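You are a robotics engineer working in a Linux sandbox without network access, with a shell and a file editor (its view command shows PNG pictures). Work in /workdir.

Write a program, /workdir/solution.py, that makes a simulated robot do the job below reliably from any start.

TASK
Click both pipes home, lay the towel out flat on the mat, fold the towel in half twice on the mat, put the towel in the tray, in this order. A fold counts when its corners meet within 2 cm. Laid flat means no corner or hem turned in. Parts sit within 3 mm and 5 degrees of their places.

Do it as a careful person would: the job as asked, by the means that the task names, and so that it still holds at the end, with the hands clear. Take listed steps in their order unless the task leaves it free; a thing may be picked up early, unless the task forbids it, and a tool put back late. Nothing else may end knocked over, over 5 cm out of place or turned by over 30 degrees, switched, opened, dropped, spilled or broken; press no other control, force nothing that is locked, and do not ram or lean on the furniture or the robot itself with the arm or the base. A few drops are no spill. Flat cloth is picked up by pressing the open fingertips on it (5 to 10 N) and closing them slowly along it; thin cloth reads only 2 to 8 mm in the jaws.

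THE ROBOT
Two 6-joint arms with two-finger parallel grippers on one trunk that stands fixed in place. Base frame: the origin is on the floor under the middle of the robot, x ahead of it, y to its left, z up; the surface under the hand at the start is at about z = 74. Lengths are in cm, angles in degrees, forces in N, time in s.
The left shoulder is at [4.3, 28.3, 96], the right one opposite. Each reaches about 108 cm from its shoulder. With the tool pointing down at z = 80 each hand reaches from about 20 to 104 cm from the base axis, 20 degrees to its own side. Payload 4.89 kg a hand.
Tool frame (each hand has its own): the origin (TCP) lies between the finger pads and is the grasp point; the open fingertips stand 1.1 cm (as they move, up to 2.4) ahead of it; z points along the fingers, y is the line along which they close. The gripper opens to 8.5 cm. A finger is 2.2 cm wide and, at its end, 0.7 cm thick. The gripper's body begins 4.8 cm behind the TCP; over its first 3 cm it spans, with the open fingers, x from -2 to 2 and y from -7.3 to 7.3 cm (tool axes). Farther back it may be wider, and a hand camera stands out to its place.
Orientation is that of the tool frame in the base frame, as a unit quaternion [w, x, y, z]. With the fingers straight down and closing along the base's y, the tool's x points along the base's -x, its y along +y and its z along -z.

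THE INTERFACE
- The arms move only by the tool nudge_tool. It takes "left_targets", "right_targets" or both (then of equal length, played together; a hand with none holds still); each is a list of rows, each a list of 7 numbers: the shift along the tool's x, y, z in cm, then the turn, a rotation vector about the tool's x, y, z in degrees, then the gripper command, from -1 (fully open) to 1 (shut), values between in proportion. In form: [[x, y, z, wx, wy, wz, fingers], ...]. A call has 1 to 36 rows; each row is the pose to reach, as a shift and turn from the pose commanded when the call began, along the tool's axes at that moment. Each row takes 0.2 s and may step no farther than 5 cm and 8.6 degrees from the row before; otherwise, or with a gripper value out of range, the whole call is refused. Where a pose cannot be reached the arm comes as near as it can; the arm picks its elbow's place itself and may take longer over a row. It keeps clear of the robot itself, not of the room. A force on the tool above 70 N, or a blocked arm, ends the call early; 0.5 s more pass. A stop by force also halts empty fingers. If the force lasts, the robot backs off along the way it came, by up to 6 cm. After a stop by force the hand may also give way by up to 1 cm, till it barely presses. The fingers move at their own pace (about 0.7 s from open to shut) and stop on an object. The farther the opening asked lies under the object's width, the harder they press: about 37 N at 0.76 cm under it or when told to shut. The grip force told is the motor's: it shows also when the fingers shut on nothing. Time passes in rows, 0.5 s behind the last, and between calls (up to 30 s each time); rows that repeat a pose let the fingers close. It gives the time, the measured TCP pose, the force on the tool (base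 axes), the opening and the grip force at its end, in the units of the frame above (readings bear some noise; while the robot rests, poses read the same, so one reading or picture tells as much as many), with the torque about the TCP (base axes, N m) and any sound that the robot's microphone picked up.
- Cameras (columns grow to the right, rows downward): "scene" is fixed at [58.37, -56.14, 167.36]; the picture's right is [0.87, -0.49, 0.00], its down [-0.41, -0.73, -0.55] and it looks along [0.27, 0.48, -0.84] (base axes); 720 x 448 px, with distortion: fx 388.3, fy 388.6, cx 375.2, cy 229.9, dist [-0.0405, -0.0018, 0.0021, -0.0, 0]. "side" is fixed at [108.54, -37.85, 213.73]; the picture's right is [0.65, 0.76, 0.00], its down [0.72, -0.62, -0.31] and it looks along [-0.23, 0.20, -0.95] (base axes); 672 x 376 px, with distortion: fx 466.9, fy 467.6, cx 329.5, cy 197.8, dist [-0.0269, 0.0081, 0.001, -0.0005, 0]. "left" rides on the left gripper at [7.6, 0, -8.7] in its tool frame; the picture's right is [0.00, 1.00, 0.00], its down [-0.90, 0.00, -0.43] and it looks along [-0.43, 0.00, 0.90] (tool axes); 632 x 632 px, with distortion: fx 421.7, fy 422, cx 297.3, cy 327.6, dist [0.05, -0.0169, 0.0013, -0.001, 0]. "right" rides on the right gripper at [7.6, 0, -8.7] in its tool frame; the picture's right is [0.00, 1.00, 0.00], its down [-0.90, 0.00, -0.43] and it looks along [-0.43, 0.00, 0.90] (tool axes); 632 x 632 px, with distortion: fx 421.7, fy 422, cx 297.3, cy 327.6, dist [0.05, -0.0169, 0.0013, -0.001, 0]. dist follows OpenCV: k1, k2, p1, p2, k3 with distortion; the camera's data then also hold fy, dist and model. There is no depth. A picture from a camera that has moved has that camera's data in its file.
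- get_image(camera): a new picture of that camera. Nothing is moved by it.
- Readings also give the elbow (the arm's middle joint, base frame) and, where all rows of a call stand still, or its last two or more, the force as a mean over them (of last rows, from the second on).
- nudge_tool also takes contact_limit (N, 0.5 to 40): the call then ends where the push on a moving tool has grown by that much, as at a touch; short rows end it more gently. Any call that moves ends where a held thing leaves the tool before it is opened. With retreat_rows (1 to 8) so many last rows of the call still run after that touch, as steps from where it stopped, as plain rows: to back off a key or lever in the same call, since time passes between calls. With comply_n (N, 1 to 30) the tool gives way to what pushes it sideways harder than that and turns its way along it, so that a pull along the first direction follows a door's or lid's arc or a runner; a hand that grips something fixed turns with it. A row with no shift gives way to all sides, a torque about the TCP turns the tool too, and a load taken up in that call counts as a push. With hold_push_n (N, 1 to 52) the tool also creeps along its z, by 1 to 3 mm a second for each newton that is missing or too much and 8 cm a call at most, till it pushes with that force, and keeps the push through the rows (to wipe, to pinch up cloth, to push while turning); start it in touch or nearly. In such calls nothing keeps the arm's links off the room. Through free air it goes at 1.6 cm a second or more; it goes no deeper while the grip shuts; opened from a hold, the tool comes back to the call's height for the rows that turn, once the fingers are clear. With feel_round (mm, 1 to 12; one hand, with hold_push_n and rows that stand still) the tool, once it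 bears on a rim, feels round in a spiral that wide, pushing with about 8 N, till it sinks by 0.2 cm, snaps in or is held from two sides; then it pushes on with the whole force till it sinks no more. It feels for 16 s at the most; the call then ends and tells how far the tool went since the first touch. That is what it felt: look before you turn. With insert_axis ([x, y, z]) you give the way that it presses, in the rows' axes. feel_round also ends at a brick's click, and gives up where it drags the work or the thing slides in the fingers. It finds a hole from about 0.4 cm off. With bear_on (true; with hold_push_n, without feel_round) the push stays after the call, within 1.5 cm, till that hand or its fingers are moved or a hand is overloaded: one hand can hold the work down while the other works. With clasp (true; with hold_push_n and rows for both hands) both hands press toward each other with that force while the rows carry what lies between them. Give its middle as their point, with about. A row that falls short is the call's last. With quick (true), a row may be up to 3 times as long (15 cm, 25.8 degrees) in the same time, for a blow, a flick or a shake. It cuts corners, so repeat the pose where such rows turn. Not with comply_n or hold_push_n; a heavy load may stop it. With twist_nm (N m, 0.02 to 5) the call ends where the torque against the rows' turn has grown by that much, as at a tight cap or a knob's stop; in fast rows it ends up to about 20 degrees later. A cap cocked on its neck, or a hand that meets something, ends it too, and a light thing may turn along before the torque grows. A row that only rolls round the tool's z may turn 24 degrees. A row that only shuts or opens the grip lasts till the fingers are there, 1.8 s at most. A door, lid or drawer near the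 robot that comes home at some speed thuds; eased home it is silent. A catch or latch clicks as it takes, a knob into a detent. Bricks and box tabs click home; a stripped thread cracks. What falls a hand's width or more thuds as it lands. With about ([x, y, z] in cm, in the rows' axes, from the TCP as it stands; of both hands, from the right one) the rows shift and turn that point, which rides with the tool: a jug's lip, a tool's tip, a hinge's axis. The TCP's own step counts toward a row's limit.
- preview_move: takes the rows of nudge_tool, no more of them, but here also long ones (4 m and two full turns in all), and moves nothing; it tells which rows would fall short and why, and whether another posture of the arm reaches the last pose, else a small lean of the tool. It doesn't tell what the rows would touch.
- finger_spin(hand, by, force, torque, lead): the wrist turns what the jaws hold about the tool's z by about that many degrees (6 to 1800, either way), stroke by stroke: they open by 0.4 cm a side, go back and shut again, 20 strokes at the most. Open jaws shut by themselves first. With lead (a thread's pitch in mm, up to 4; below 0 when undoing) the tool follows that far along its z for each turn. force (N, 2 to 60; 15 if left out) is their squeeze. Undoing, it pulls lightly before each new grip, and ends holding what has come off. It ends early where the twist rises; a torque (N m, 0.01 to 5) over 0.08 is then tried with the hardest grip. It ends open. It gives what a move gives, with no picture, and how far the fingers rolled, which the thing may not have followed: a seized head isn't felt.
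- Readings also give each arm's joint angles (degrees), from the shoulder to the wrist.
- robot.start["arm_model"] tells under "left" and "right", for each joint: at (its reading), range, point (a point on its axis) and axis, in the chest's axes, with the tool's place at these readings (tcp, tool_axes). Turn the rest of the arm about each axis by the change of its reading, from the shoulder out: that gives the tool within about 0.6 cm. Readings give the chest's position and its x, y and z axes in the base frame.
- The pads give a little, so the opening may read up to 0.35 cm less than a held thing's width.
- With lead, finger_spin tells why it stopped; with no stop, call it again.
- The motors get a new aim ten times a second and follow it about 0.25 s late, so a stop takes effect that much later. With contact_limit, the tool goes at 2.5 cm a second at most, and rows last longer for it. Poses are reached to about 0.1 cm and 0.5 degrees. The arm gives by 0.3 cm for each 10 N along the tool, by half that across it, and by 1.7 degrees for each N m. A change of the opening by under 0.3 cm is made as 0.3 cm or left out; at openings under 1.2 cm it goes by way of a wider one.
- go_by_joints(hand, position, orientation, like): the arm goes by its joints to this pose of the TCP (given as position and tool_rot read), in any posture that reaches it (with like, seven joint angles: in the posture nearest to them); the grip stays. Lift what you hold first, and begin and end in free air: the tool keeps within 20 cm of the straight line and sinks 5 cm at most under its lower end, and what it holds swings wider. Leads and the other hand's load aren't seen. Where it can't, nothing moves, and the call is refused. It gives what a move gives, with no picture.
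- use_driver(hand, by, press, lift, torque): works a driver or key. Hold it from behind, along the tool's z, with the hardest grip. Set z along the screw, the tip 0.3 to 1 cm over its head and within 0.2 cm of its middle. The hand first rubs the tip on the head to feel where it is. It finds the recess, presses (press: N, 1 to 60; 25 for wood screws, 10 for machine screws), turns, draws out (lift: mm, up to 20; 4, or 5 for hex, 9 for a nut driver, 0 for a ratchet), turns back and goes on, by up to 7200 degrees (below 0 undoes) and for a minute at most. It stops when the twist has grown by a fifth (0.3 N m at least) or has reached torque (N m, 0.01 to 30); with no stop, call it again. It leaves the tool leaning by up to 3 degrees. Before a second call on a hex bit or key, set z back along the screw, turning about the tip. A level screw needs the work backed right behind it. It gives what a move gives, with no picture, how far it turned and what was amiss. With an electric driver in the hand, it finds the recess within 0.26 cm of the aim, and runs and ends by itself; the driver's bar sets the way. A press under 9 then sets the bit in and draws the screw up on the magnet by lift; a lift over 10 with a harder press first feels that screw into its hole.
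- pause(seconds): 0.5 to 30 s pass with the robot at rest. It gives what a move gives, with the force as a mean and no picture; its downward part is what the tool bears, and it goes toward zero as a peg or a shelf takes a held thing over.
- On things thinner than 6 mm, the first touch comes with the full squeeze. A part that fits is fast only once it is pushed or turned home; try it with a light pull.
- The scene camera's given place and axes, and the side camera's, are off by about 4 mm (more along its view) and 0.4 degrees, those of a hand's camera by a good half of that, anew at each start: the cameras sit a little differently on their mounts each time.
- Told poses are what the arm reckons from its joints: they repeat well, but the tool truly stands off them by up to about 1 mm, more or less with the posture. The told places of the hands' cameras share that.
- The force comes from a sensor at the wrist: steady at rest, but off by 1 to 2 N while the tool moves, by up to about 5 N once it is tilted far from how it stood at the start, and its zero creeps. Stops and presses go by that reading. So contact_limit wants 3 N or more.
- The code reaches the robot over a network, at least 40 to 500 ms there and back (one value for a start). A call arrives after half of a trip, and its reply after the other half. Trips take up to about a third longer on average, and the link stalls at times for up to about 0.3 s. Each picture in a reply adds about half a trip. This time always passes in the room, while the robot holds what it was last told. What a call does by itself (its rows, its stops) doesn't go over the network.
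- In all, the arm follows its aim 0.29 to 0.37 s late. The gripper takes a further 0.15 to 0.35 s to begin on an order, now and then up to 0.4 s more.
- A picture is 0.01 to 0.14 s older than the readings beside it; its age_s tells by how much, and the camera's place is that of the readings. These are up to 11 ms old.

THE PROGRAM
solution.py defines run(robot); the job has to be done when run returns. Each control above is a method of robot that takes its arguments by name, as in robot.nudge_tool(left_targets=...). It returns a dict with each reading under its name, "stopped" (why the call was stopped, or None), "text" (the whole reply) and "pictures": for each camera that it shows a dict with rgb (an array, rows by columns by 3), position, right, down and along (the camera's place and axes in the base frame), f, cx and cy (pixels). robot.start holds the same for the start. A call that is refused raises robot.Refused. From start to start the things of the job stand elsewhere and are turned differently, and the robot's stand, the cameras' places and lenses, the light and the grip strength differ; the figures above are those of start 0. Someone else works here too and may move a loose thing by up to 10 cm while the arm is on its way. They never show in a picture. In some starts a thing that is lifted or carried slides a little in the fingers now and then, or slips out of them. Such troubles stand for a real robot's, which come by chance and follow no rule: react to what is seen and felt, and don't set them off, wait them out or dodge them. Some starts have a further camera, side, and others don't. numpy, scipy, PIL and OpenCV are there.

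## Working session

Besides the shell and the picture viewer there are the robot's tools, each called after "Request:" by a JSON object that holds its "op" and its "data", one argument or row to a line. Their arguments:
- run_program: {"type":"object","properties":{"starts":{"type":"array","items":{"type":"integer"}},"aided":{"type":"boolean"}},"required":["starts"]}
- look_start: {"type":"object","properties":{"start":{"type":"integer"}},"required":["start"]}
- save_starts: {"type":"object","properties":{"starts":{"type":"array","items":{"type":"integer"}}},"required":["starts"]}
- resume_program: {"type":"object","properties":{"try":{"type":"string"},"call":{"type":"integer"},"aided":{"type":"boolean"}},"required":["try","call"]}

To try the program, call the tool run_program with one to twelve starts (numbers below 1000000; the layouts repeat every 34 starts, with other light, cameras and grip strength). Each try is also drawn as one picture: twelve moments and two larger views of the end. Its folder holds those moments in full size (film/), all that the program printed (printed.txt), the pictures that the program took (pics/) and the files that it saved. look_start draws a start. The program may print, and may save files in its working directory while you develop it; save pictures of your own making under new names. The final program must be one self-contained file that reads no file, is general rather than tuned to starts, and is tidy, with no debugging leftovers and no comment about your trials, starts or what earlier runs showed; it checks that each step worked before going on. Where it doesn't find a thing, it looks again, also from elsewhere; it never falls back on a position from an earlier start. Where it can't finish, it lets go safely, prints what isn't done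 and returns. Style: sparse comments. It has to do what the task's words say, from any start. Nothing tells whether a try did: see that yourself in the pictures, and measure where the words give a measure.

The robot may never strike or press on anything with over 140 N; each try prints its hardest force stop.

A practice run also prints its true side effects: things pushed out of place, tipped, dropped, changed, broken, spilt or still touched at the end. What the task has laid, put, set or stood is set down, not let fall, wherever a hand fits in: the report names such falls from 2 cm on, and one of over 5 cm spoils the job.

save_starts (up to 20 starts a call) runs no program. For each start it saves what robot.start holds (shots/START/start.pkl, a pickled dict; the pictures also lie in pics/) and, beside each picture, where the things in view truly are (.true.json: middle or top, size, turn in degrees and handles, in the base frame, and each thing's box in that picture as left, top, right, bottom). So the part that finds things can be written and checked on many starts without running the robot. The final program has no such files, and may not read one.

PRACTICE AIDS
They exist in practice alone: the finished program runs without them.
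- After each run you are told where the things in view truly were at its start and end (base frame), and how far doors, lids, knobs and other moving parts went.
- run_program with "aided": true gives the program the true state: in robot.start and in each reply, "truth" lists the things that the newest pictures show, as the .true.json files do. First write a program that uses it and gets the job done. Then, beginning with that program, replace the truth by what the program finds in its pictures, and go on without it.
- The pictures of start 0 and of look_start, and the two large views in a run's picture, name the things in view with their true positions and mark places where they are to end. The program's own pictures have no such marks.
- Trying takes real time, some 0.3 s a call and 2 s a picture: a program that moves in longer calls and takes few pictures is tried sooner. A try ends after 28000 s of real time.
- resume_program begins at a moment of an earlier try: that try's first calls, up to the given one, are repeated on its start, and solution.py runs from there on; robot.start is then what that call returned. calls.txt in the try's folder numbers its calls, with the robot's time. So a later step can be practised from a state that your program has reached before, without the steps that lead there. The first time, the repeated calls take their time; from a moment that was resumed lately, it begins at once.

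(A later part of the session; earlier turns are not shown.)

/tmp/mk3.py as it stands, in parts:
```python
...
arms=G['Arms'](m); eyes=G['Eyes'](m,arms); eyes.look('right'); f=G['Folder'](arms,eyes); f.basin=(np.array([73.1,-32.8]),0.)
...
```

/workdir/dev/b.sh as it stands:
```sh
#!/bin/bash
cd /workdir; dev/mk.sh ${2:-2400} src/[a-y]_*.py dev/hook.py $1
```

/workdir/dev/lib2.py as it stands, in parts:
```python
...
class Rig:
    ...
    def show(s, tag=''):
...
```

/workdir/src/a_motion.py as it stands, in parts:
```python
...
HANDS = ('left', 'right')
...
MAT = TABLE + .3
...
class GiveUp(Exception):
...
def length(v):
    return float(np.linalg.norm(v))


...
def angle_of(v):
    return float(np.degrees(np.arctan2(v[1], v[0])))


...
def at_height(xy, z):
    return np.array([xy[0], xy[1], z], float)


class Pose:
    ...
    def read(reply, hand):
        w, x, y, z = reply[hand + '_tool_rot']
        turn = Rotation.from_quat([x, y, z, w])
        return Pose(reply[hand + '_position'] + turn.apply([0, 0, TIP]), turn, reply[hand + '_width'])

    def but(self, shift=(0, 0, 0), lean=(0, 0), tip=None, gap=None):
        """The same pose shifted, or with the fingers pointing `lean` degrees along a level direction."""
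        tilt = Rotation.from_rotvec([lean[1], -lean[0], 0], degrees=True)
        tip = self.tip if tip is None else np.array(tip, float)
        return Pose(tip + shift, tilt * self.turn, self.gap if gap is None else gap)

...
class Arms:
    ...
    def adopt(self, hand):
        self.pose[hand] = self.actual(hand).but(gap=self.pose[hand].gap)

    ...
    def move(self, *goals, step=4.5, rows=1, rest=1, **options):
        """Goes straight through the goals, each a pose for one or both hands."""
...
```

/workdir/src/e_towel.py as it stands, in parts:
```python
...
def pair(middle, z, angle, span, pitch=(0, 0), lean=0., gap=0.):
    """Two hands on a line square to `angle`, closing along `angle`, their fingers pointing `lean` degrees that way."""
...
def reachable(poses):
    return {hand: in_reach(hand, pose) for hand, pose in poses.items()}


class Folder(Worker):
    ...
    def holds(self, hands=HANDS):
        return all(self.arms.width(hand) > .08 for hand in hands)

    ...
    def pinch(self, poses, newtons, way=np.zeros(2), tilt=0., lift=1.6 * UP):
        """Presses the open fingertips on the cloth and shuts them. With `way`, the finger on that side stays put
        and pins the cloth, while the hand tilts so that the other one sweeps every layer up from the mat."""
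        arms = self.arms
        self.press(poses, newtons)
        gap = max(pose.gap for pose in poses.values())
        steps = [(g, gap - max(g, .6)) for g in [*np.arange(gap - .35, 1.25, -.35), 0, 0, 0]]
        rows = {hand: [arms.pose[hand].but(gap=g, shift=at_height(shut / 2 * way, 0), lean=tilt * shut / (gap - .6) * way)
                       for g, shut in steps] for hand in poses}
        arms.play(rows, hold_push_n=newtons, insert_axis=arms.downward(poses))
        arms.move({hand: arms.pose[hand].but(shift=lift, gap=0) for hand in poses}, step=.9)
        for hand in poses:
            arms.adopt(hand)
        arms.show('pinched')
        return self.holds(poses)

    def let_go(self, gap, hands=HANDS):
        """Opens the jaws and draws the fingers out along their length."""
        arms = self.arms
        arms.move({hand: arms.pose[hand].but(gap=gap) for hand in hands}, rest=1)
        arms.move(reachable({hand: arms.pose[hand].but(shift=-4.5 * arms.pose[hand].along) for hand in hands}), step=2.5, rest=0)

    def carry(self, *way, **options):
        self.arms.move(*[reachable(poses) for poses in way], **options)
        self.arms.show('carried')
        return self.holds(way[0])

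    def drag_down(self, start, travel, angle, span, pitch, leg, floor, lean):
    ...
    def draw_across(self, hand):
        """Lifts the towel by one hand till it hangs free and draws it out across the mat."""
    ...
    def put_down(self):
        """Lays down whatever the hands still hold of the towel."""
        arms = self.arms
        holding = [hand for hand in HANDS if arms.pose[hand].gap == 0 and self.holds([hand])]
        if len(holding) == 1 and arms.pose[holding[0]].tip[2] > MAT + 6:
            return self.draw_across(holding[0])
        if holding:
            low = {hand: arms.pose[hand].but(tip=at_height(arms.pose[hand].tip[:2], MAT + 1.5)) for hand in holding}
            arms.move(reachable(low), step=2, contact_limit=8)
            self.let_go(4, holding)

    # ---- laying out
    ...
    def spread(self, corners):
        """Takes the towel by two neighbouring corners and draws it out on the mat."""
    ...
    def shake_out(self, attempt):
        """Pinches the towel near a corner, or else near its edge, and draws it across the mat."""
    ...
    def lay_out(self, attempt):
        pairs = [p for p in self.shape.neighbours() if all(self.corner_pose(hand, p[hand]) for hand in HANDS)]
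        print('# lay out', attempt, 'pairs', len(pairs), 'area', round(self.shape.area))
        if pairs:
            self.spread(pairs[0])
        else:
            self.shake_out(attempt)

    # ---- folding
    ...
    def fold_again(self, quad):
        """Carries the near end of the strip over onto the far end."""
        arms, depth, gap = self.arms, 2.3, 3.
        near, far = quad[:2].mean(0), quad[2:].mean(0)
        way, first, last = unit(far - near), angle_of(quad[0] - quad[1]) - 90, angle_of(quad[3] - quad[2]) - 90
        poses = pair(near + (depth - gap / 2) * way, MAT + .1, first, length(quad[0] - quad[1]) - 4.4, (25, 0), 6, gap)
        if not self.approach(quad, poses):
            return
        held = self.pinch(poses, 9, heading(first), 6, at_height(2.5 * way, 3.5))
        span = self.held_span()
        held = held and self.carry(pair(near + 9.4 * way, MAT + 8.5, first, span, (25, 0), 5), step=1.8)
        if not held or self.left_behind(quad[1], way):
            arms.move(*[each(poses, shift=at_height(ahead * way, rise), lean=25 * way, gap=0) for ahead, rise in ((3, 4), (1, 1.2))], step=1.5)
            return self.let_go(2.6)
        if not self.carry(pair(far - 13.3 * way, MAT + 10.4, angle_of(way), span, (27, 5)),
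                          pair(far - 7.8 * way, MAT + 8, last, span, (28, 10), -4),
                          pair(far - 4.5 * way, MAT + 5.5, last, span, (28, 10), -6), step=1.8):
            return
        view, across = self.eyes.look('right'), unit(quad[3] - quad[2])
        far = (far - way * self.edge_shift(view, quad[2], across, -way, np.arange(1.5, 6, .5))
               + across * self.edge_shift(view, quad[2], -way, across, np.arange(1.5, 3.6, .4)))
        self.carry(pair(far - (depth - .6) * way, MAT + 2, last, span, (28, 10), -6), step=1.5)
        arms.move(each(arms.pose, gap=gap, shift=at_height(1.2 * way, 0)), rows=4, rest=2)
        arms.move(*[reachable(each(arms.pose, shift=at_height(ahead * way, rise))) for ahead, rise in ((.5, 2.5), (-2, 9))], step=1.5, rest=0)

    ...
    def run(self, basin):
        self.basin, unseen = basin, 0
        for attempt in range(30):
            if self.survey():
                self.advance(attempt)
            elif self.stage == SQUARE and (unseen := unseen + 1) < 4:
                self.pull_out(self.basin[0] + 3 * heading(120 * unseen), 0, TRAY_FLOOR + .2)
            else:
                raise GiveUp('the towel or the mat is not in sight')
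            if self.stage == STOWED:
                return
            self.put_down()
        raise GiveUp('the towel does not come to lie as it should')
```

View /workdir/runs/055_start128/film.png

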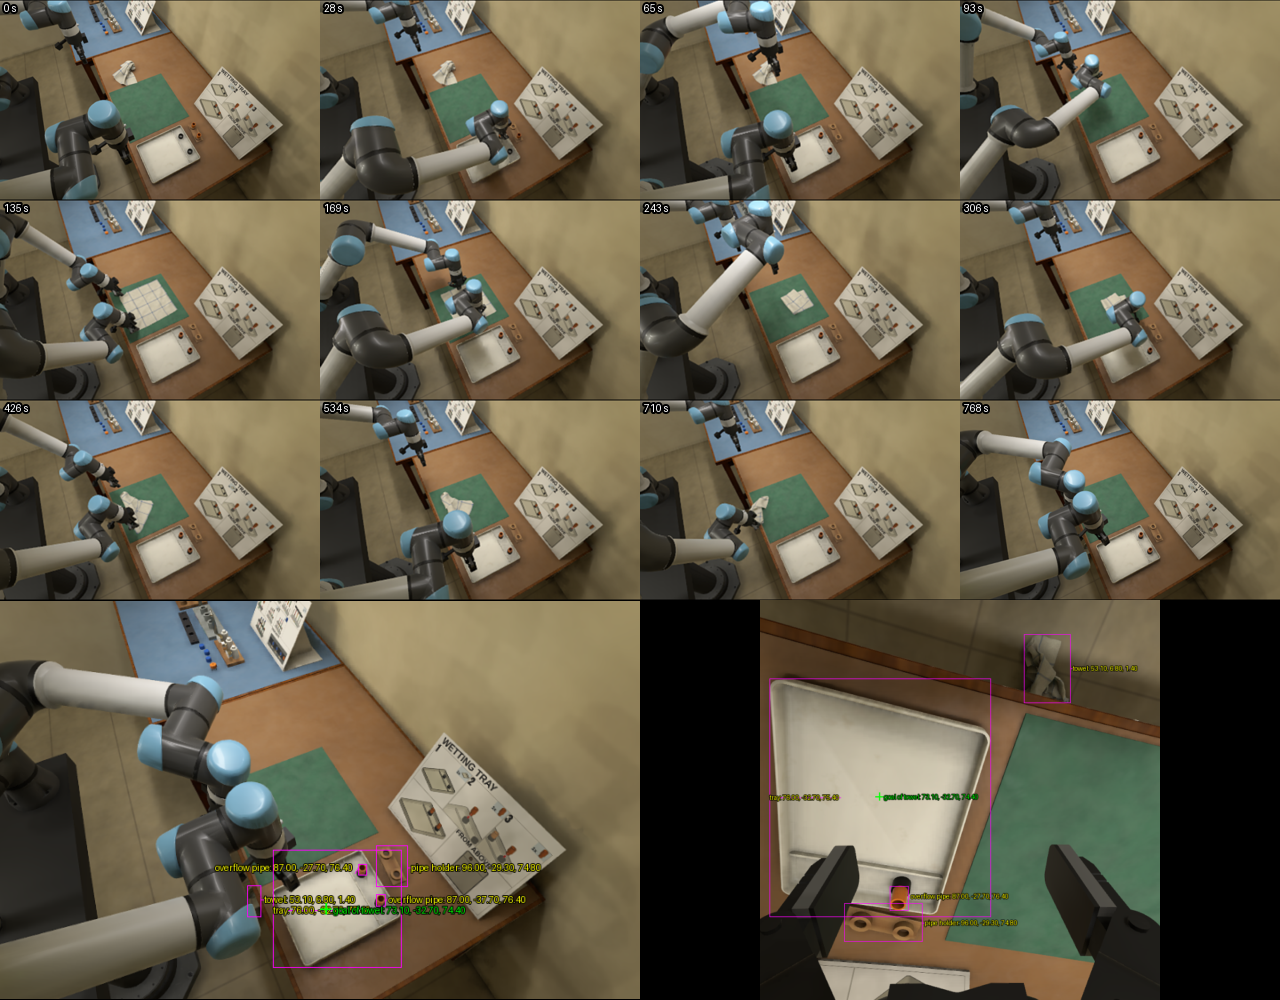

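```bash
cd /workdir && awk '/^measure/{n++} n>=4' runs/055_start128/log.txt | cut -c1-330 | head -90
```

```text
measure [[64.1, 16.4], [65.8, -13.1], [94.7, -11.5], [93.2, 17.9]] sides [29.5 29.  29.4 29.1] diag 41.4 41.3 strays [0.4 0.5] area 856
lies_as [(0, 17), (0, 17)]
pinched t 170.3 | l [78.92, 15.16, 75.61] F[0.5, -0.1, -1.2] w0.23 | r [80.05, -10.27, 75.77] F[0.8, -0.2, 1.0] w0.23  
carried t 176.3 | l [89.64, -14.54, 89.81] F[1.1, 0.8, -0.7] w0.23 | r [64.36, -14.51, 89.76] F[1.6, -0.3, 0.9] w0.23  
carried t 180.0 | l [89.72, 5.44, 75.79] F[1.2, 1.0, -0.4] w0.23 | r [64.33, 5.52, 75.61] F[1.1, -0.5, 0.9] w0.23  
      TRUTH 190.4 towel ([[91.7, -7.8, 75.2], [62.5, -7.8, 74.9], [62.4, -7.7, 74.6], [91.7, -7.4, 74.6]], 'top', 75.4, 'D', [29.2, 0.3, 29.3, 0.7, 29.3, 29.2])
   blob [124.8 -22. ] 412 0.0 1.0 False
   blob [77.  -0.3] 433 0.115 1.0 True
measure [[62.0, 7.1], [62.4, -7.6], [91.8, -7.5], [91.7, 7.1]] sides [14.7 29.4 14.6 29.7] diag 33.2 32.8 strays [0.3 0.3] area 433
lies_as [(0, 24), (0, 16)]
pinched t 203.8 | l [66.59, 4.79, 78.1] F[0.5, 0.4, -1.0] w0.17 | r [66.93, -5.54, 77.68] F[0.2, 0.2, -0.3] w0.2  
carried t 205.5 | l [71.5, 4.87, 82.78] F[0.7, 0.4, -0.8] w0.17 | r [71.71, -5.45, 82.75] F[0.2, -0.1, 0.2] w0.2  
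      TRUTH 205.5 towel ([[92.5, -7.6, 75.1], [71.7, -7.6, 83.4], [65.7, -6.5, 80.5], [92.5, -7.3, 74.6]], 'top', 83.4, 'D', [22.4, 6.8, 27.5, 0.6, 27.4, 22.6])
left behind 14.0 63
      TRUTH 215.9 towel ([[92.5, -7.6, 75.1], [63.3, -7.8, 75.3], [63.2, -7.0, 74.5], [92.5, -7.3, 74.6]], 'top', 75.3, 'D', [29.2, 1.1, 29.3, 0.6, 29.3, 29.2])
   blob [124.5 -21.9] 406 0.0 1.0 False
   blob [77.9 -0.3] 429 0.118 1.0 True
measure [[63.1, 7.1], [63.5, -7.7], [92.7, -7.4], [92.3, 7.2]] sides [14.8 29.2 14.6 29.2] diag 32.9 32.4 strays [0.3 0.2] area 429
measure [[63.1, 7.1], [63.5, -7.7], [92.7, -7.4], [92.3, 7.2]] sides [14.8 29.2 14.6 29.2] diag 32.9 32.4 strays [0.3 0.2] area 429
lies_as [(0, 24), (0, 15)]
   NOT ARRIVED 227.8 stopped in row 5 (left hand): the held thing left the tool; the commanded pose is now the measured one {'left': [-0.5, 0.0, -0.9], 'right': [-0.5, -0.1, -1.0]}
pinched t 227.8 | l [67.24, 4.91, 77.48] F[0.6, 0.4, -0.5] w0.17 | r [67.53, -5.65, 77.02] F[0.4, 0.3, 0.1] w0.2  stopped in row 5 (left hand): the held thing left the tool; the commanded pose is now the measured one
carried t 229.7 | l [72.55, 5.07, 82.79] F[0.4, 0.5, -0.5] w0.13 | r [72.81, -5.56, 82.82] F[-0.2, 0.1, 0.1] w0.17  
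      TRUTH 229.7 towel ([[93.6, -7.5, 75.1], [72.8, -7.6, 83.8], [72.0, -6.6, 82.6], [93.6, -7.1, 74.6]], 'top', 83.8, 'D', [22.5, 1.8, 23.0, 0.6, 22.9, 22.7])
left behind 0.0 63
carried t 233.1 | l [87.81, 5.24, 79.77] F[1.0, 0.0, -0.5] w0.07 | r [88.11, -5.44, 79.82] F[0.4, -0.3, 0.4] w0.17  
      TRUTH 243.1 towel ([[93.6, -7.5, 75.2], [92.7, -2.6, 75.0], [91.4, -2.9, 75.0], [93.6, -7.1, 74.6]], 'top', 76.3, 'D', [5.0, 1.3, 4.8, 0.7, 5.1, 4.6])
   blob [124.3 -21.8] 399 0.0 1.0 False
   blob [85.5  1.6] 248 0.114 1.0 True
measure [[76.7, 7.1], [79.4, -7.5], [93.9, -7.3], [93.0, 12.5]] sides [14.9 14.5 19.8 17.1] diag 22.4 24.2 strays [5.1 0.1] area 248
measure [[76.7, 7.1], [79.4, -7.5], [93.9, -7.3], [93.0, 12.5]] sides [14.9 14.5 19.8 17.1] diag 22.4 24.2 strays [5.1 0.1] area 248
measure [[76.7, 7.1], [79.4, -7.5], [93.9, -7.3], [93.0, 12.5]] sides [14.9 14.5 19.8 17.1] diag 22.4 24.2 strays [5.1 0.1] area 248
   pair [79.4 -7.6] [93.9 -7.3] hem 14 wind 0 doubt 3 2 rank 33
   pair [79.4 -7.6] [93.4  7.4] hem 29 wind 84 doubt 3 1 rank 42
   pair [93.9 -7.3] [93.4  7.4] hem 15 wind 0 doubt 2 1 rank 34
   pair [93.9 -7.3] [87.7 10.9] hem 23 wind 127 doubt 2 0 rank 22
   pair [93.9 -7.3] [77.   7.3] hem 34 wind 199 doubt 2 4 rank 29
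   pair [93.4  7.4] [79.4 -7.6] hem 34 wind 179 doubt 1 3 rank 31
   pair [93.4  7.4] [77.   7.3] hem 19 wind 125 doubt 1 4 rank 16
   pair [87.7 10.9] [79.4 -7.6] hem 26 wind 54 doubt 0 3 rank 29
   pair [87.7 10.9] [77.   7.3] hem 11 wind 0 doubt 0 4 rank 28
   pair [77.   7.3] [79.4 -7.6] hem 15 wind 0 doubt 4 3 rank 31
   pair [77.   7.3] [93.9 -7.3] hem 29 wind 60 doubt 4 2 rank 31
# lay out 4 pairs 4 area 248
   blob [115.5 -12.9] 186 0.0 1.0 False
   blob [85.7  1.7] 250 0.103 0.98 False
 corner right [79.4 -7.6] (array([79.3, -7.6]), 2, {'left': np.float64(15.5), 'right': np.float64(15.700000000000001)})
pinched t 262.1 | r [80.68, -5.6, 76.38] F[-0.4, 1.0, 0.0] w0.2  
      TRUTH 264.8 towel ([[92.3, -9.5, 75.2], [92.1, -4.3, 74.9], [90.9, -5.0, 75.0], [92.1, -9.3, 74.6]], 'top', 78.0, 'D', [5.2, 1.4, 4.5, 0.7, 4.7, 5.0])
   blob [84.9  0.8] 218 0.085 1.0 False
 corner left [77.   7.3] (array([76.5,  5.8]), 19, {'left': np.float64(12.4), 'right': np.float64(11.9)})
   blob [84.9  0.6] 230 0.072 1.0 False
 corner left [76.5  5.8] (array([76.5,  6. ]), 15, {'left': np.float64(13.600000000000001), 'right': np.float64(11.9)})
   NOT ARRIVED 267.8 None {'left': [0.9, 0.2, 2.7]}
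   TEXT clock: 267.8 | left_position: [78.35, 4.53, 80.92] | left_tool_rot: [0.188, -0.147, 0.971, 0.001] | left_wrist_force: [23.0, 4.4, 19.3] | left_ft_torque: [-0.91, 0.79, 0.95] | left_width: 2.84 | left_grasp_force: 1.5 | left_joint angles: [21.1, 49.5, 0.0, 77.1, 145.5, 100.6, 36.6] | left_elbow: [35.89, 29.71, 123.6] | le
   NOT ARRIVED 268.7 None {'left': [0.8, 0.2, 5.6]}
   TEXT clock: 268.7 | left_position: [78.32, 4.5, 81.01] | left_tool_rot: [0.185, -0.146, 0.972, 0.007] | left_wrist_force: [22.2, 4.8, 20.8] | left_ft_torque: [-1.09, 0.73, 0.91] | left_width: 2.84 | left_grasp_force: 1.9 | left_joint angles: [21.3, 49.7, 0.0, 76.5, 144.5, 101.1, 36.6] | left_elbow: [35.91, 29.6, 123.51] | lef
   NOT ARRIVED 269.6 None {'left': [0.8, 0.2, 5.6]}
   TEXT clock: 269.6 | left_position: [78.32, 4.5, 81.01] | left_tool_rot: [0.185, -0.146, 0.972, 0.007] | left_wrist_force: [22.5, 4.7, 21.0] | left_ft_torque: [-1.08, 0.79, 0.92] | left_width: 2.84 | left_grasp_force: 2.3 | left_joint angles: [21.3, 49.7, 0.0, 76.5, 144.4, 101.1, 36.6] | left_elbow: [35.91, 29.6, 123.51] | lef
   NOT ARRIVED 275.0 stopped in row 3 (right hand): the force on the tool passed its limit at 70 N (the readings are from after the stop); the commanded pose is now the measured one {'left': [-0.5, 0.3, -0.7]}
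pinched t 275.0 | l [78.6, 4.7, 80.27] F[0.3, -0.5, -0.3] w0.0 | r [80.48, -5.55, 76.26] F[0.5, 0.7, 0.6] w0.2  stopped in row 3 (right hand): the force on the tool passed its limit at 70 N (the readings are from after the stop); the commanded pose is now the measured one
      TRUTH 276.3 towel ([[91.6, -10.1, 75.2], [91.9, -4.7, 74.9], [90.6, -5.3, 75.2], [91.2, -9.9, 74.6]], 'top', 77.9, 'D', [5.4, 1.5, 4.7, 0.7, 4.9, 5.3])
   blob [84.7  0. ] 229 0.076 1.0 False
 corner left [76.5  6. ] (array([76.4,  5.9]), 15, {'left': np.float64(12.600000000000001), 'right': np.float64(11.9)})
   NOT ARRIVED 277.9 None {'left': [0.7, 0.1, 3.2]}
   TEXT clock: 277.9 | left_position: [77.93, 4.24, 81.43] | left_tool_rot: [0.189, -0.142, 0.972, 0.004] | left_wrist_force: [16.9, 4.8, 20.1] | left_ft_torque: [-1.19, 0.62, 0.66] | left_width: 2.77 | left_grasp_force: 2.9 | left_joint angles: [21.5, 48.9, 0.0, 77.4, 145.2, 101.0, 36.2] | left_elbow: [35.6, 29.61, 123.9] | lef
   NOT ARRIVED 278.8 None {'left': [0.7, 0.1, 6.0]}
   TEXT clock: 278.8 | left_position: [77.93, 4.27, 81.42] | left_tool_rot: [0.188, -0.142, 0.972, 0.004] | left_wrist_force: [16.3, 4.3, 20.5] | left_ft_torque: [-1.17, 0.58, 0.65] | left_width: 2.81 | left_grasp_force: 2.2 | left_joint angles: [21.4, 49.0, 0.0, 77.4, 145.2, 101.0, 36.2] | left_elbow: [35.6, 29.61, 123.9] | lef
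   NOT ARRIVED 279.7 None {'left': [0.7, 0.1, 6.0]}
   TEXT clock: 279.7 | left_position: [77.93, 4.27, 81.42] | left_tool_rot: [0.188, -0.142, 0.972, 0.004] | left_wrist_force: [16.1, 4.6, 20.6] | left_ft_torque: [-1.21, 0.58, 0.63] | left_width: 2.81 | left_grasp_force: 3.2 | left_joint angles: [21.4, 49.0, 0.0, 77.4, 145.2, 101.0, 36.2] | left_elbow: [35.6, 29.61, 123.9] | lef
pinched t 285.1 | l [78.25, 4.44, 80.66] F[5.7, 4.1, 0.8] w0.0 | r [80.33, -5.6, 76.22] F[-4.9, -3.2, -2.0] w0.2  
   NOT ARRIVED 289.1 None {'right': [0.3, -0.9, -1.6]}
   TEXT clock: 289.1 | left_position: [77.1, 4.32, 84.37] | left_tool_rot: [0.193, -0.12, 0.974, -0.006] | left_wrist_force: [-21.9, 12.9, 30.2] | left_ft_torque: [-1.81, -0.38, -1.14] | left_width: 0.0 | left_grasp_force: 20.7 | left_joint angles: [21.3, 45.4, 0.0, 79.7, 145.2, 99.7, 33.7] | left_elbow: [33.92, 30.41, 125.91] |
   NOT ARRIVED 290.3 None {'left': [-0.2, -0.1, 2.3], 'right': [-0.2, -0.5, -0.7]}
   TEXT clock: 290.3 | left_position: [77.18, 4.35, 88.49] | left_tool_rot: [0.194, -0.12, 0.973, -0.024] | left_wrist_force: [-21.4, 17.2, 41.2] | left_ft_torque: [-2.67, -0.26, -1.26] | left_width: 0.0 | left_grasp_force: 21.1 | left_joint angles: [20.6, 41.9, 0.0, 79.5, 142.6, 97.7, 33.3] | left_elbow: [32.3, 31.41, 127.69] |
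   NOT ARRIVED 291.3 stopped in row 2 (left hand): the force on the tool passed its limit at 72 N (the readings are from after the stop) (hand on the other arm); the commanded pose is now the measured one {'right': [3.7, -8.7, -21.8], 'left': [13.8, -32.2, -10.4]}
      TRUTH 291.3 towel ([[90.1, -11.5, 75.2], [90.7, -6.2, 75.0], [89.4, -6.7, 74.9], [89.8, -11.3, 74.6]], 'top', 76.4, 'D', [5.3, 1.4, 4.6, 0.7, 4.9, 5.2])
   blob [125.8  35.9] 74 0.0 1.0 False
   blob [146.9 -19.2] 500 0.0 1.0 False
   blob [83.8 -1.9] 238 0.109 1.0 False
   blob [128.7 -22.2] 465 0.0 1.0 False
   blob [84.1 -1.9] 250 0.112 1.0 True
measure [[75.9, 5.3], [76.1, -9.5], [90.5, -11.4], [93.0, 8.7]] sides [14.9 14.4 20.2 17.4] diag 22.1 24.8 strays [5.5 0.2] area 250
   pair [76. -9.] [ 90.5 -11.5] hem 15 wind 14 doubt 9 2 rank 27
   pair [76. -9.] [92.5  3.2] hem 30 wind 92 doubt 9 0 rank 36
   pair [ 90.5 -11.5] [92.5  3.2] hem 15 wind 0 doubt 2 0 rank 35
   pair [ 90.5 -11.5] [87.2  7.7] hem 23 wind 119 doubt 2 0 rank 23
   pair [ 90.5 -11.5] [76.   5.6] hem 34 wind 193 doubt 2 4 rank 30
   pair [92.5  3.2] [76. -9.] hem 34 wind 183 doubt 0 9 rank 26
   pair [92.5  3.2] [76.   5.6] hem 19 wind 119 doubt 0 4 rank 18
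```

```bash
cd /workdir && ls runs/055_start128/pics | sed -n 1,200p | grep png | tr '\n' ' '; cat dev/pk.py dev/mont.py dev/at.py; sed -n 105,150p runs/055_start128/calls.txt | cut -c1-200
```

```text
000_left.png 000_right.png 000_scene.png 000_side.png 003_right.png 006_right.png 008_right.png 010_right.png 013_right.png 019_right.png 021_right.png 030_right.png 033_right.png 039_right.png 041_right.png 050_right.png 053_left.png 055_left.png 059_right.png 068_left.png 079_left.png 100_right.png 111_right.png 113_right.png 129_right.png 131_right.png 139_right.png 146_right.png 148_right.png 156_right.png 164_right.png 167_right.png 176_left.png 178_left.png 187_left.png 200_right.png 202_right.png 205_right.png 213_left.png 232_right.png 235_left.png 243_right.png 253_right.png 271_right.png 274_right.png 281_left.png 288_right.png 291_left.png 293_right.png 296_left.png 298_right.png 302_left.png 304_right.png 307_left.png 309_right.png 312_left.png 314_right.png 318_left.png 320_right.png 323_left.png 325_right.png 328_left.png 330_right.png 334_left.png 336_right.png 339_left.png 341_right.png 344_left.png 346_right.png 350_left.png 352_right.png 355_left.png 357_right.png 360_left.png 362_right.png 366_left.png 368_right.png 371_left.png 373_right.png 376_left.png 378_right.png 381_left.png 384_right.png 387_left.png 389_right.png 392_right.png 399_left.png 409_left.png 415_right.png 417_right.png 420_right.png 428_left.png 434_right.png 436_right.png 439_left.png 446_left.png 454_right.png """pk.py run cols width idx,idx,... [starts]: pictures counted from the end of each try"""
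import sys,glob,subprocess
fs=[]
for d in sorted(glob.glob(f'/workdir/runs/{sys.argv[1]}_start*')):
    if len(sys.argv)>5 and d.split('start')[-1] not in sys.argv[5:]: continue
    p=sorted(glob.glob(d+'/pics/*.png'))
    fs+=[p[int(i)] for i in sys.argv[4].split(',')]
subprocess.run(['python3','/workdir/dev/mont.py','/workdir/dev/m.png',sys.argv[2],sys.argv[3],*fs])
import cv2,sys,numpy as np
def mont(files,cols,w,out,labels=None):
    ims=[]
    for i,f in enumerate(files):
        im=cv2.imread(f) if isinstance(f,str) else f
        if im is None: continue
        im=cv2.resize(im,(w,int(im.shape[0]*w/im.shape[1])),interpolation=cv2.INTER_AREA)
        if labels is not None: cv2.putText(im,str(labels[i]),(4,16),0,0.5,(0,255,255),1)
        ims.append(im)
    h=max(i.shape[0] for i in ims)
    ims=[np.pad(i,((0,h-i.shape[0]),(0,0),(0,0))) for i in ims]
    while len(ims)%cols: ims.append(np.zeros_like(ims[0]))
    cv2.imwrite(out,np.vstack([np.hstack(ims[i:i+cols]) for i in range(0,len(ims),cols)]))
if __name__=='__main__':
    out,cols,w=sys.argv[1],int(sys.argv[2]),int(sys.argv[3])
    fs=sys.argv[4:]
    mont(fs,cols,w,out,[ '/'.join(f.split('/')[-3::2]).replace('.png','') for f in fs])
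"""at.py run start: calls at which the towel was measured"""
import sys,re
d=f'/workdir/runs/{sys.argv[1]}_start{sys.argv[2]}'
calls=[l.split() for l in open(d+'/calls.txt') if l[0].isdigit()]
t=0
for l in open(d+'/log.txt'):
    m=re.search(r'TRUTH ([\d.]+)',l)
    if m: t=float(m.group(1))
    if l.startswith('measure'):
        c=[c for c in calls if float(c[1])<=t+.01][-1]; print(sys.argv[2],'call',c[0],'area',l.split('area')[1].strip(),end='; ')
print()
105 195.6 s get_image
106 196.8 s nudge_tool
107 198.4 s nudge_tool
108 199.8 s nudge_tool
109 201.9 s nudge_tool
110 203.8 s nudge_tool
111 205.5 s nudge_tool
112 205.6 s get_image
113 208.3 s nudge_tool
114 209.8 s nudge_tool
115 210.9 s nudge_tool
116 212.0 s nudge_tool
117 215.9 s nudge_tool
118 216.0 s get_image
119 220.1 s nudge_tool
120 220.2 s get_image
121 221.4 s nudge_tool
122 223.0 s nudge_tool
123 224.3 s nudge_tool
124 226.4 s nudge_tool
125 227.8 s nudge_tool
126 229.7 s nudge_tool
127 229.9 s get_image
128 233.1 s nudge_tool
129 235.8 s nudge_tool
130 237.3 s nudge_tool
131 238.4 s nudge_tool
132 239.4 s nudge_tool
133 243.1 s nudge_tool
134 243.2 s get_image
135 245.3 s nudge_tool
136 247.4 s nudge_tool
137 247.5 s get_image
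138 249.0 s nudge_tool
139 250.3 s nudge_tool
140 251.6 s nudge_tool
141 252.9 s nudge_tool
142 260.2 s nudge_tool
143 262.1 s nudge_tool
144 264.8 s nudge_tool
145 264.9 s get_image
146 266.2 s nudge_tool
147 266.4 s get_image
148 267.8 s nudge_tool
149 268.7 s nudge_tool
150 269.6 s nudge_tool
```

```bash
cd /workdir && for s in 129 130; do grep -E "pair|corner |pinched|taut|span|carried" runs/055_start$s/log.txt | head -14 | cut -c1-200; echo; done; awk '/lay out 6/{f=1} f' runs/055_start128/log.txt | grep -vE "TEXT|blob" | head -40 | cut -c1-260
```

```text
   pair [80.2 20.9] [81.  44.5] hem 29 wind 257 doubt 2 22 rank 11
   pair [80.2 20.9] [74.7 42.6] hem 35 wind 318 doubt 2 11 rank -3
   pair [81.  44.5] [66.8 36.2] hem 19 wind 157 doubt 22 1 rank 7
   pair [74.7 42.6] [80.2 20.9] hem 36 wind 268 doubt 11 2 rank 0
   pair [74.7 42.6] [66.8 36.2] hem 12 wind 73 doubt 11 1 rank 14
   pair [66.8 36.2] [80.2 20.9] hem 24 wind 127 doubt 1 2 rank 34
# lay out 0 pairs 2 area 267
 corner right [80.2 20.9] (array([80. , 21.2]), 84, {'left': np.float64(12.100000000000001), 'right': np.float64(9.3)})
pinched t 87.0 | r [78.19, 23.19, 75.83] F[-0.3, 0.1, 0.1] w0.25  
 corner left [66.8 36.2] (array([66.7, 36.4]), 26, {'left': np.float64(3.7), 'right': np.float64(10.4)})
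taut t 99.6 | l [68.42, 35.95, 74.14] F[0.1, -1.4, 6.9] w0.0 | r [78.63, 12.62, 77.95] F[-0.7, 1.0, 0.5] w0.25  stopped in row 14 (right hand): the force on the tool changed by as much as was asked; t
 corner left [66.7 36.4] (array([67. , 36.1]), 30, {'left': np.float64(13.600000000000001), 'right': np.float64(11.5)})
pinched t 117.8 | l [69.29, 35.11, 75.84] F[0.1, -0.7, 0.3] w0.25 | r [77.82, 14.43, 76.48] F[-0.3, -0.4, 0.4] w0.25  
carried t 122.9  

   pair [79.9 20.6] [80.6 44.7] hem 29 wind 296 doubt 4 23 rank 6
   pair [79.9 20.6] [74.3 42.8] hem 36 wind 363 doubt 4 8 rank -5
   pair [80.6 44.7] [66.3 36.2] hem 19 wind 150 doubt 23 1 rank 7
   pair [74.3 42.8] [66.3 36.2] hem 12 wind 72 doubt 8 1 rank 17
   pair [66.3 36.2] [79.9 20.6] hem 24 wind 120 doubt 1 4 rank 32
# lay out 0 pairs 1 area 277
 corner right [79.9 20.6] (array([80.1, 20.8]), 85, {'left': np.float64(12.4), 'right': np.float64(9.8)})
pinched t 95.8 | r [78.33, 22.87, 76.1] F[1.4, 0.3, -0.3] w0.2  
 corner left [66.3 36.2] (array([66.2, 36.1]), 25, {'left': np.float64(3.8000000000000003), 'right': np.float64(10.700000000000001)})
taut t 109.0 | l [67.84, 35.56, 74.13] F[0.7, -2.6, 7.2] w0.0 | r [77.25, 12.53, 77.99] F[0.7, 1.8, -0.1] w0.2  stopped in row 13 (right hand): the force on the tool changed by as much as was asked; t
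 corner left [66.2 36.1] (array([66.3, 36. ]), 25, {'left': np.float64(14.0), 'right': np.float64(11.9)})
pinched t 129.0 | l [68.66, 34.86, 75.77] F[0.4, -1.0, 0.0] w0.16 | r [76.6, 14.42, 76.5] F[0.7, 0.7, 0.1] w0.2  
carried t 133.4  
span 23.1

# lay out 6 pairs 2 area 238
 corner left [76.8 13.3] (array([76.8, 13.3]), -87, {'left': np.float64(11.600000000000001), 'right': np.float64(4.5)})
pinched t 371.9 | l [74.84, 11.5, 76.06] F[0.5, -0.5, -0.9] w0.2  
      TRUTH 374.4 towel ([[66.6, -10.0, 74.4], [78.1, -0.4, 74.4], [76.3, 0.8, 74.8], [81.4, 9.5, 74.4]], 'top', 77.3, 'D', [15.0, 2.2, 10.1, 24.5, 14.5, 10.4])
 corner right [ 66.8 -11.1] (array([ 67.3, -10.2]), 7, {'left': np.float64(3.2), 'right': np.float64(3.4000000000000004)})
taut t 385.9 | l [55.31, 14.6, 78.06] F[0.9, -0.3, -0.9] w0.2 | r [68.24, -9.13, 74.48] F[0.1, 0.3, 7.1] w0.0  
      TRUTH 389.5 towel ([[68.0, -11.3, 74.4], [68.7, 10.7, 75.9], [64.4, 11.0, 75.4], [74.6, 11.3, 74.4]], 'top', 78.0, 'D', [22.1, 4.3, 10.3, 23.5, 22.6, 6.1])
 corner right [ 67.3 -10.2] (array([ 67.9, -11.4]), 39, {'left': np.float64(3.7), 'right': np.float64(4.800000000000001)})
pinched t 404.2 | l [56.25, 12.88, 76.53] F[0.0, 0.9, -0.4] w0.2 | r [68.1, -8.67, 76.14] F[-0.9, 0.4, -0.5] w0.2  
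carried t 408.5  
span 26.5
carried t 414.6  
carried t 419.1 | l [67.24, 15.2, 75.44] F[0.0, -0.3, 0.8] w0.2 | r [67.25, -11.3, 75.45] F[0.2, 1.4, -0.2] w0.2  
      TRUTH 429.0 towel ([[65.2, -14.7, 74.4], [74.9, 6.7, 74.8], [74.1, 9.1, 75.3], [79.9, 1.6, 74.4]], 'top', 77.1, 'D', [23.5, 2.6, 9.5, 21.9, 25.4, 7.2])
measure [[65.2, 21.7], [66.4, -15.9], [83.8, 1.0], [76.7, 5.5]] sides [37.6 24.3  8.4 19.9] diag 27.8 23.7 strays [5.2 1.2] area 299
   pair [69.1 17.6] [ 65.3 -14.8] hem 35 wind 157 doubt 7 2 rank 8
# lay out 7 pairs 1 area 299
 corner right [ 65.3 -14.8] (array([ 65.4, -14.9]), 7, {'left': np.float64(3.5), 'right': np.float64(4.6000000000000005)})
pinched t 443.2 | r [66.91, -12.61, 76.2] F[0.3, 1.1, -0.4] w0.17  
      TRUTH 445.7 towel ([[65.2, -12.9, 75.7], [74.9, 6.4, 75.0], [73.9, 8.4, 75.5], [79.9, 1.6, 74.4]], 'top', 77.2, 'D', [21.6, 2.3, 9.1, 20.7, 23.0, 7.0])
 corner left [69.1 17.6] None
      TRUTH 453.7 towel ([[65.1, -14.8, 74.7], [74.9, 6.4, 74.9], [73.9, 8.4, 75.5], [79.9, 1.6, 74.4]], 'top', 77.2, 'D', [23.4, 2.3, 9.1, 22.1, 24.8, 6.9])
measure [[65.2, 22.2], [66.1, -16.8], [82.8, -0.2], [107.6, -47.3]] sides [39.1 23.6 53.2 81.4] diag 28.5 51.5 strays [50.8  3.5] area 303
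   pair [69.3 17. ] [ 65.2 -14.8] hem 35 wind 123 doubt 6 4 rank 7
# lay out 8 pairs 1 area 303
 corner left [69.3 17. ] None
measure [[65.2, 22.0], [66.1, -16.8], [82.9, -0.1], [551.5, -756.3]] sides [ 38.8  23.7 889.6 917.8] diag 28.3 884.6 strays [885.4   3.3] area 302
   pair [69.3 16.9] [ 65.2 -14.8] hem 34 wind 117 doubt 7 4 rank 7
# lay out 9 pairs 1 area 302
 corner left [69.3 16.9] None
measure [[65.3, 22.1], [66.1, -16.8], [82.9, -0.2], [185.6, -172.6]] sides [ 38.9  23.6 200.7 228.9] diag 28.4 196.4 strays [197.    3.4] area 302
   pair [69.4 17. ] [ 65.3 -14.8] hem 35 wind 129 doubt 5 3 rank 9
# lay out 10 pairs 1 area 302
 corner left [69.4 17. ] None
measure [[65.2, 21.3], [66.1, -16.7], [83.2, 0.2], [68.3, 16.7]] sides [38.1 24.1 22.2  5.6] diag 27.8 33.5 strays [5.6 1. ] area 302
   pair [69.3 17. ] [ 65.3 -14.8] hem 34 wind 120 doubt 6 3 rank 8
# lay out 11 pairs 1 area 302
 corner left [69.3 17. ] None
measure [[65.2, 21.5], [66.1, -16.8], [82.9, -0.1], [162.5, -123.8]] sides [ 38.4  23.7 147.1 174.8] diag 27.9 143.9 strays [144.3   3. ] area 302
   pair [69.3 17. ] [ 65.3 -14.8] hem 34 wind 119 doubt 6 3 rank 10
```

```bash
cd /workdir && P=runs/055_start128/pics; python3 dev/mont.py dev/m.png 4 330 $P/053_left.png $P/146_right.png $P/156_right.png $P/164_right.png $P/167_right.png $P/200_right.png $P/232_right.png $P/271_right.png $P/274_right.png $P/288_right.png $P/415_right.png $P/434_right.png
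```

```text
(no output)
```

View /workdir/dev/m.png

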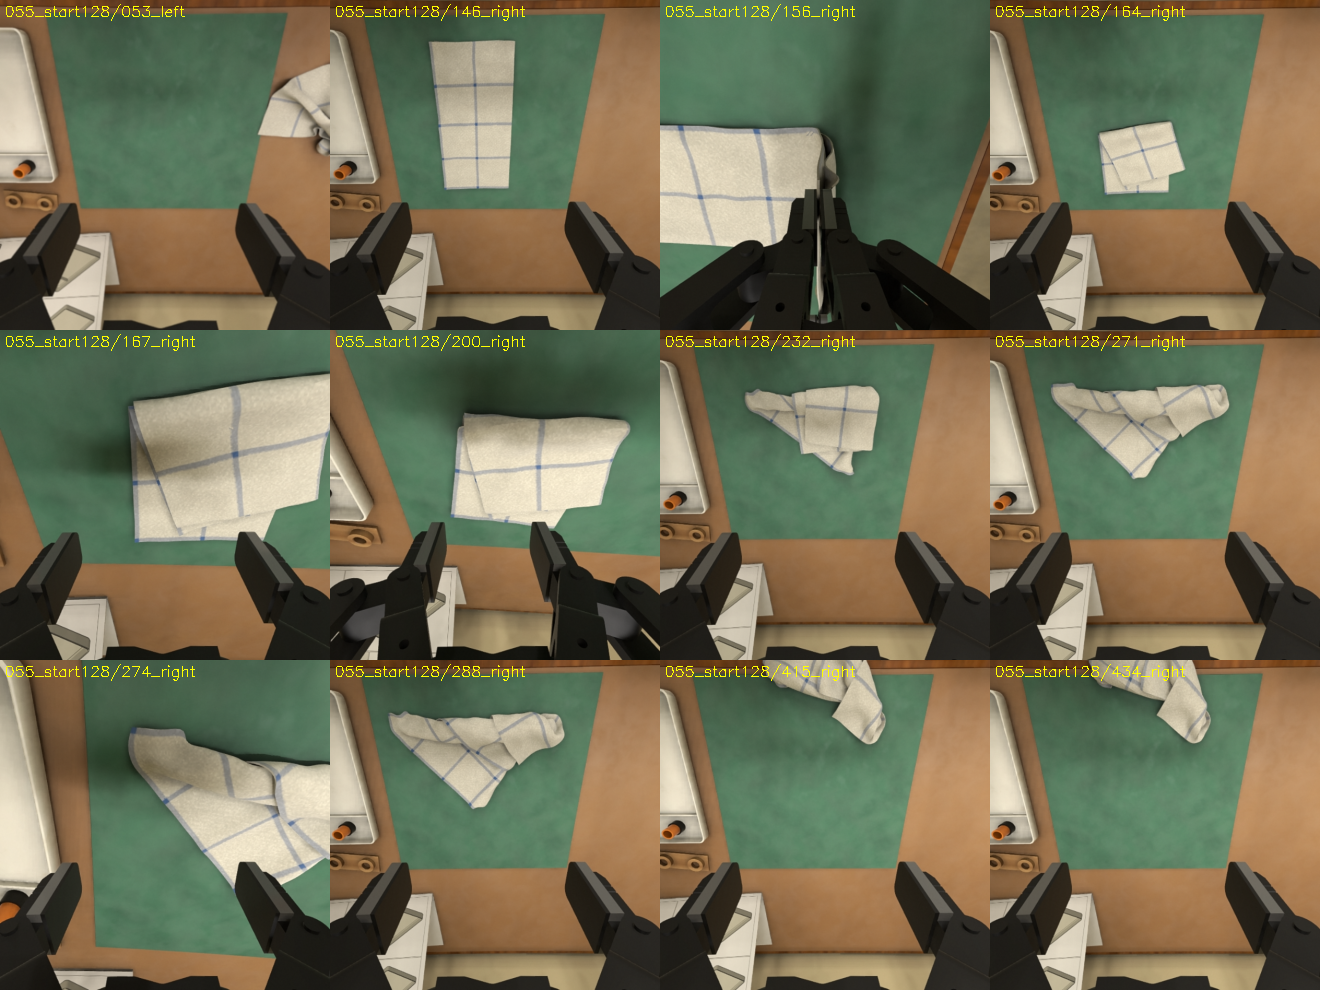

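```bash
cd /workdir && cp -r src /tmp/src_055 && python3 - <<'E'
import re
p='src/e_towel.py'; s=open(p).read()
s=s.replace("""        arms.move({hand: arms.pose[hand].but(shift=lift, gap=0) for hand in poses}, step=.9)
        for hand in poses:
            arms.adopt(hand)
        arms.show('pinched')
        return self.holds(poses)
""","""        lifted = arms.move({hand: arms.pose[hand].but(shift=lift, gap=0) for hand in poses}, step=.9)
        for hand in poses:
            arms.adopt(hand)
        arms.show('pinched')
        return lifted and self.holds(poses)
""")
s=s.replace("""        self.arms.move(*[reachable(poses) for poses in way], **options)
        self.arms.show('carried')
        return self.holds(way[0])
""","""        arms, way, hand = self.arms, [reachable(poses) for poses in way], min(way[0])
        if not arms.move(*way, **options) and self.holds(way[0]):
            reached = np.argmin([length(poses[hand].tip - arms.pose[hand].tip) for poses in way])
            arms.move(*way[reached:], **options)
        arms.show('carried')
        return self.holds(way[0])
""")
s=s.replace("""        holding = [hand for hand in HANDS if arms.pose[hand].gap == 0 and self.holds([hand])]
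        if len(holding) == 1 and arms.pose[holding[0]].tip[2] > MAT + 6:
            return self.draw_across(holding[0])
        if holding:
            low = {hand: arms.pose[hand].but(tip=at_height(arms.pose[hand].tip[:2], MAT + 1.5)) for hand in holding}
            arms.move(reachable(low), step=2, contact_limit=8)
            self.let_go(4, holding)
""","""        shut = [hand for hand in HANDS if arms.pose[hand].gap == 0]
        holding = [hand for hand in shut if self.holds([hand])]
        if empty := [hand for hand in shut if hand not in holding]:
            self.let_go(3, empty)
        if len(holding) == 1 and arms.pose[holding[0]].tip[2] > MAT + 6:
            self.draw_across(holding[0])
        elif holding:
            low = {hand: arms.pose[hand].but(tip=at_height(arms.pose[hand].tip[:2], MAT + 1.5)) for hand in holding}
            arms.move(reachable(low), step=2, contact_limit=8)
            self.let_go(3, holding)
""")
s=s.replace("""        if not self.carry(pair(far - 13.3 * way, MAT + 10.4, angle_of(way), span, (27, 5)),
                          pair(far - 7.8 * way, MAT + 8, last, span, (28, 10), -4),
                          pair(far - 4.5 * way, MAT + 5.5, last, span, (28, 10), -6), step=1.8):
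            return
""","""        arc = [pair(far - 13.3 * way, MAT + 10.4, angle_of(way), span, (27, 5)),
               pair(far - 7.8 * way, MAT + 8, last, span, (28, 10), -4),
               pair(far - 4.5 * way, MAT + 5.5, last, span, (28, 10), -6)]
        if not self.carry(*arc, step=1.8):
            self.carry(arc[-1], step=1.8)
""")
s=s.replace("""        for attempt in range(30):""","""        for attempt in range(9):""")
s=s.replace("""        if pairs:
            self.spread(pairs[0])
        else:
            self.shake_out(attempt)
""","""        if attempt > 2:
            raise GiveUp('no recovery yet')
        if pairs:
            self.spread(pairs[0])
        else:
            self.shake_out(attempt)
""")
open(p,'w').write(s)
E
dev/b.sh dev/none.py 2400; python3 /tmp/mk3.py 2>&1 | tail -5
```

```text
73.4
True True 110.2
241.6
no recovery yet 383.3
True
```

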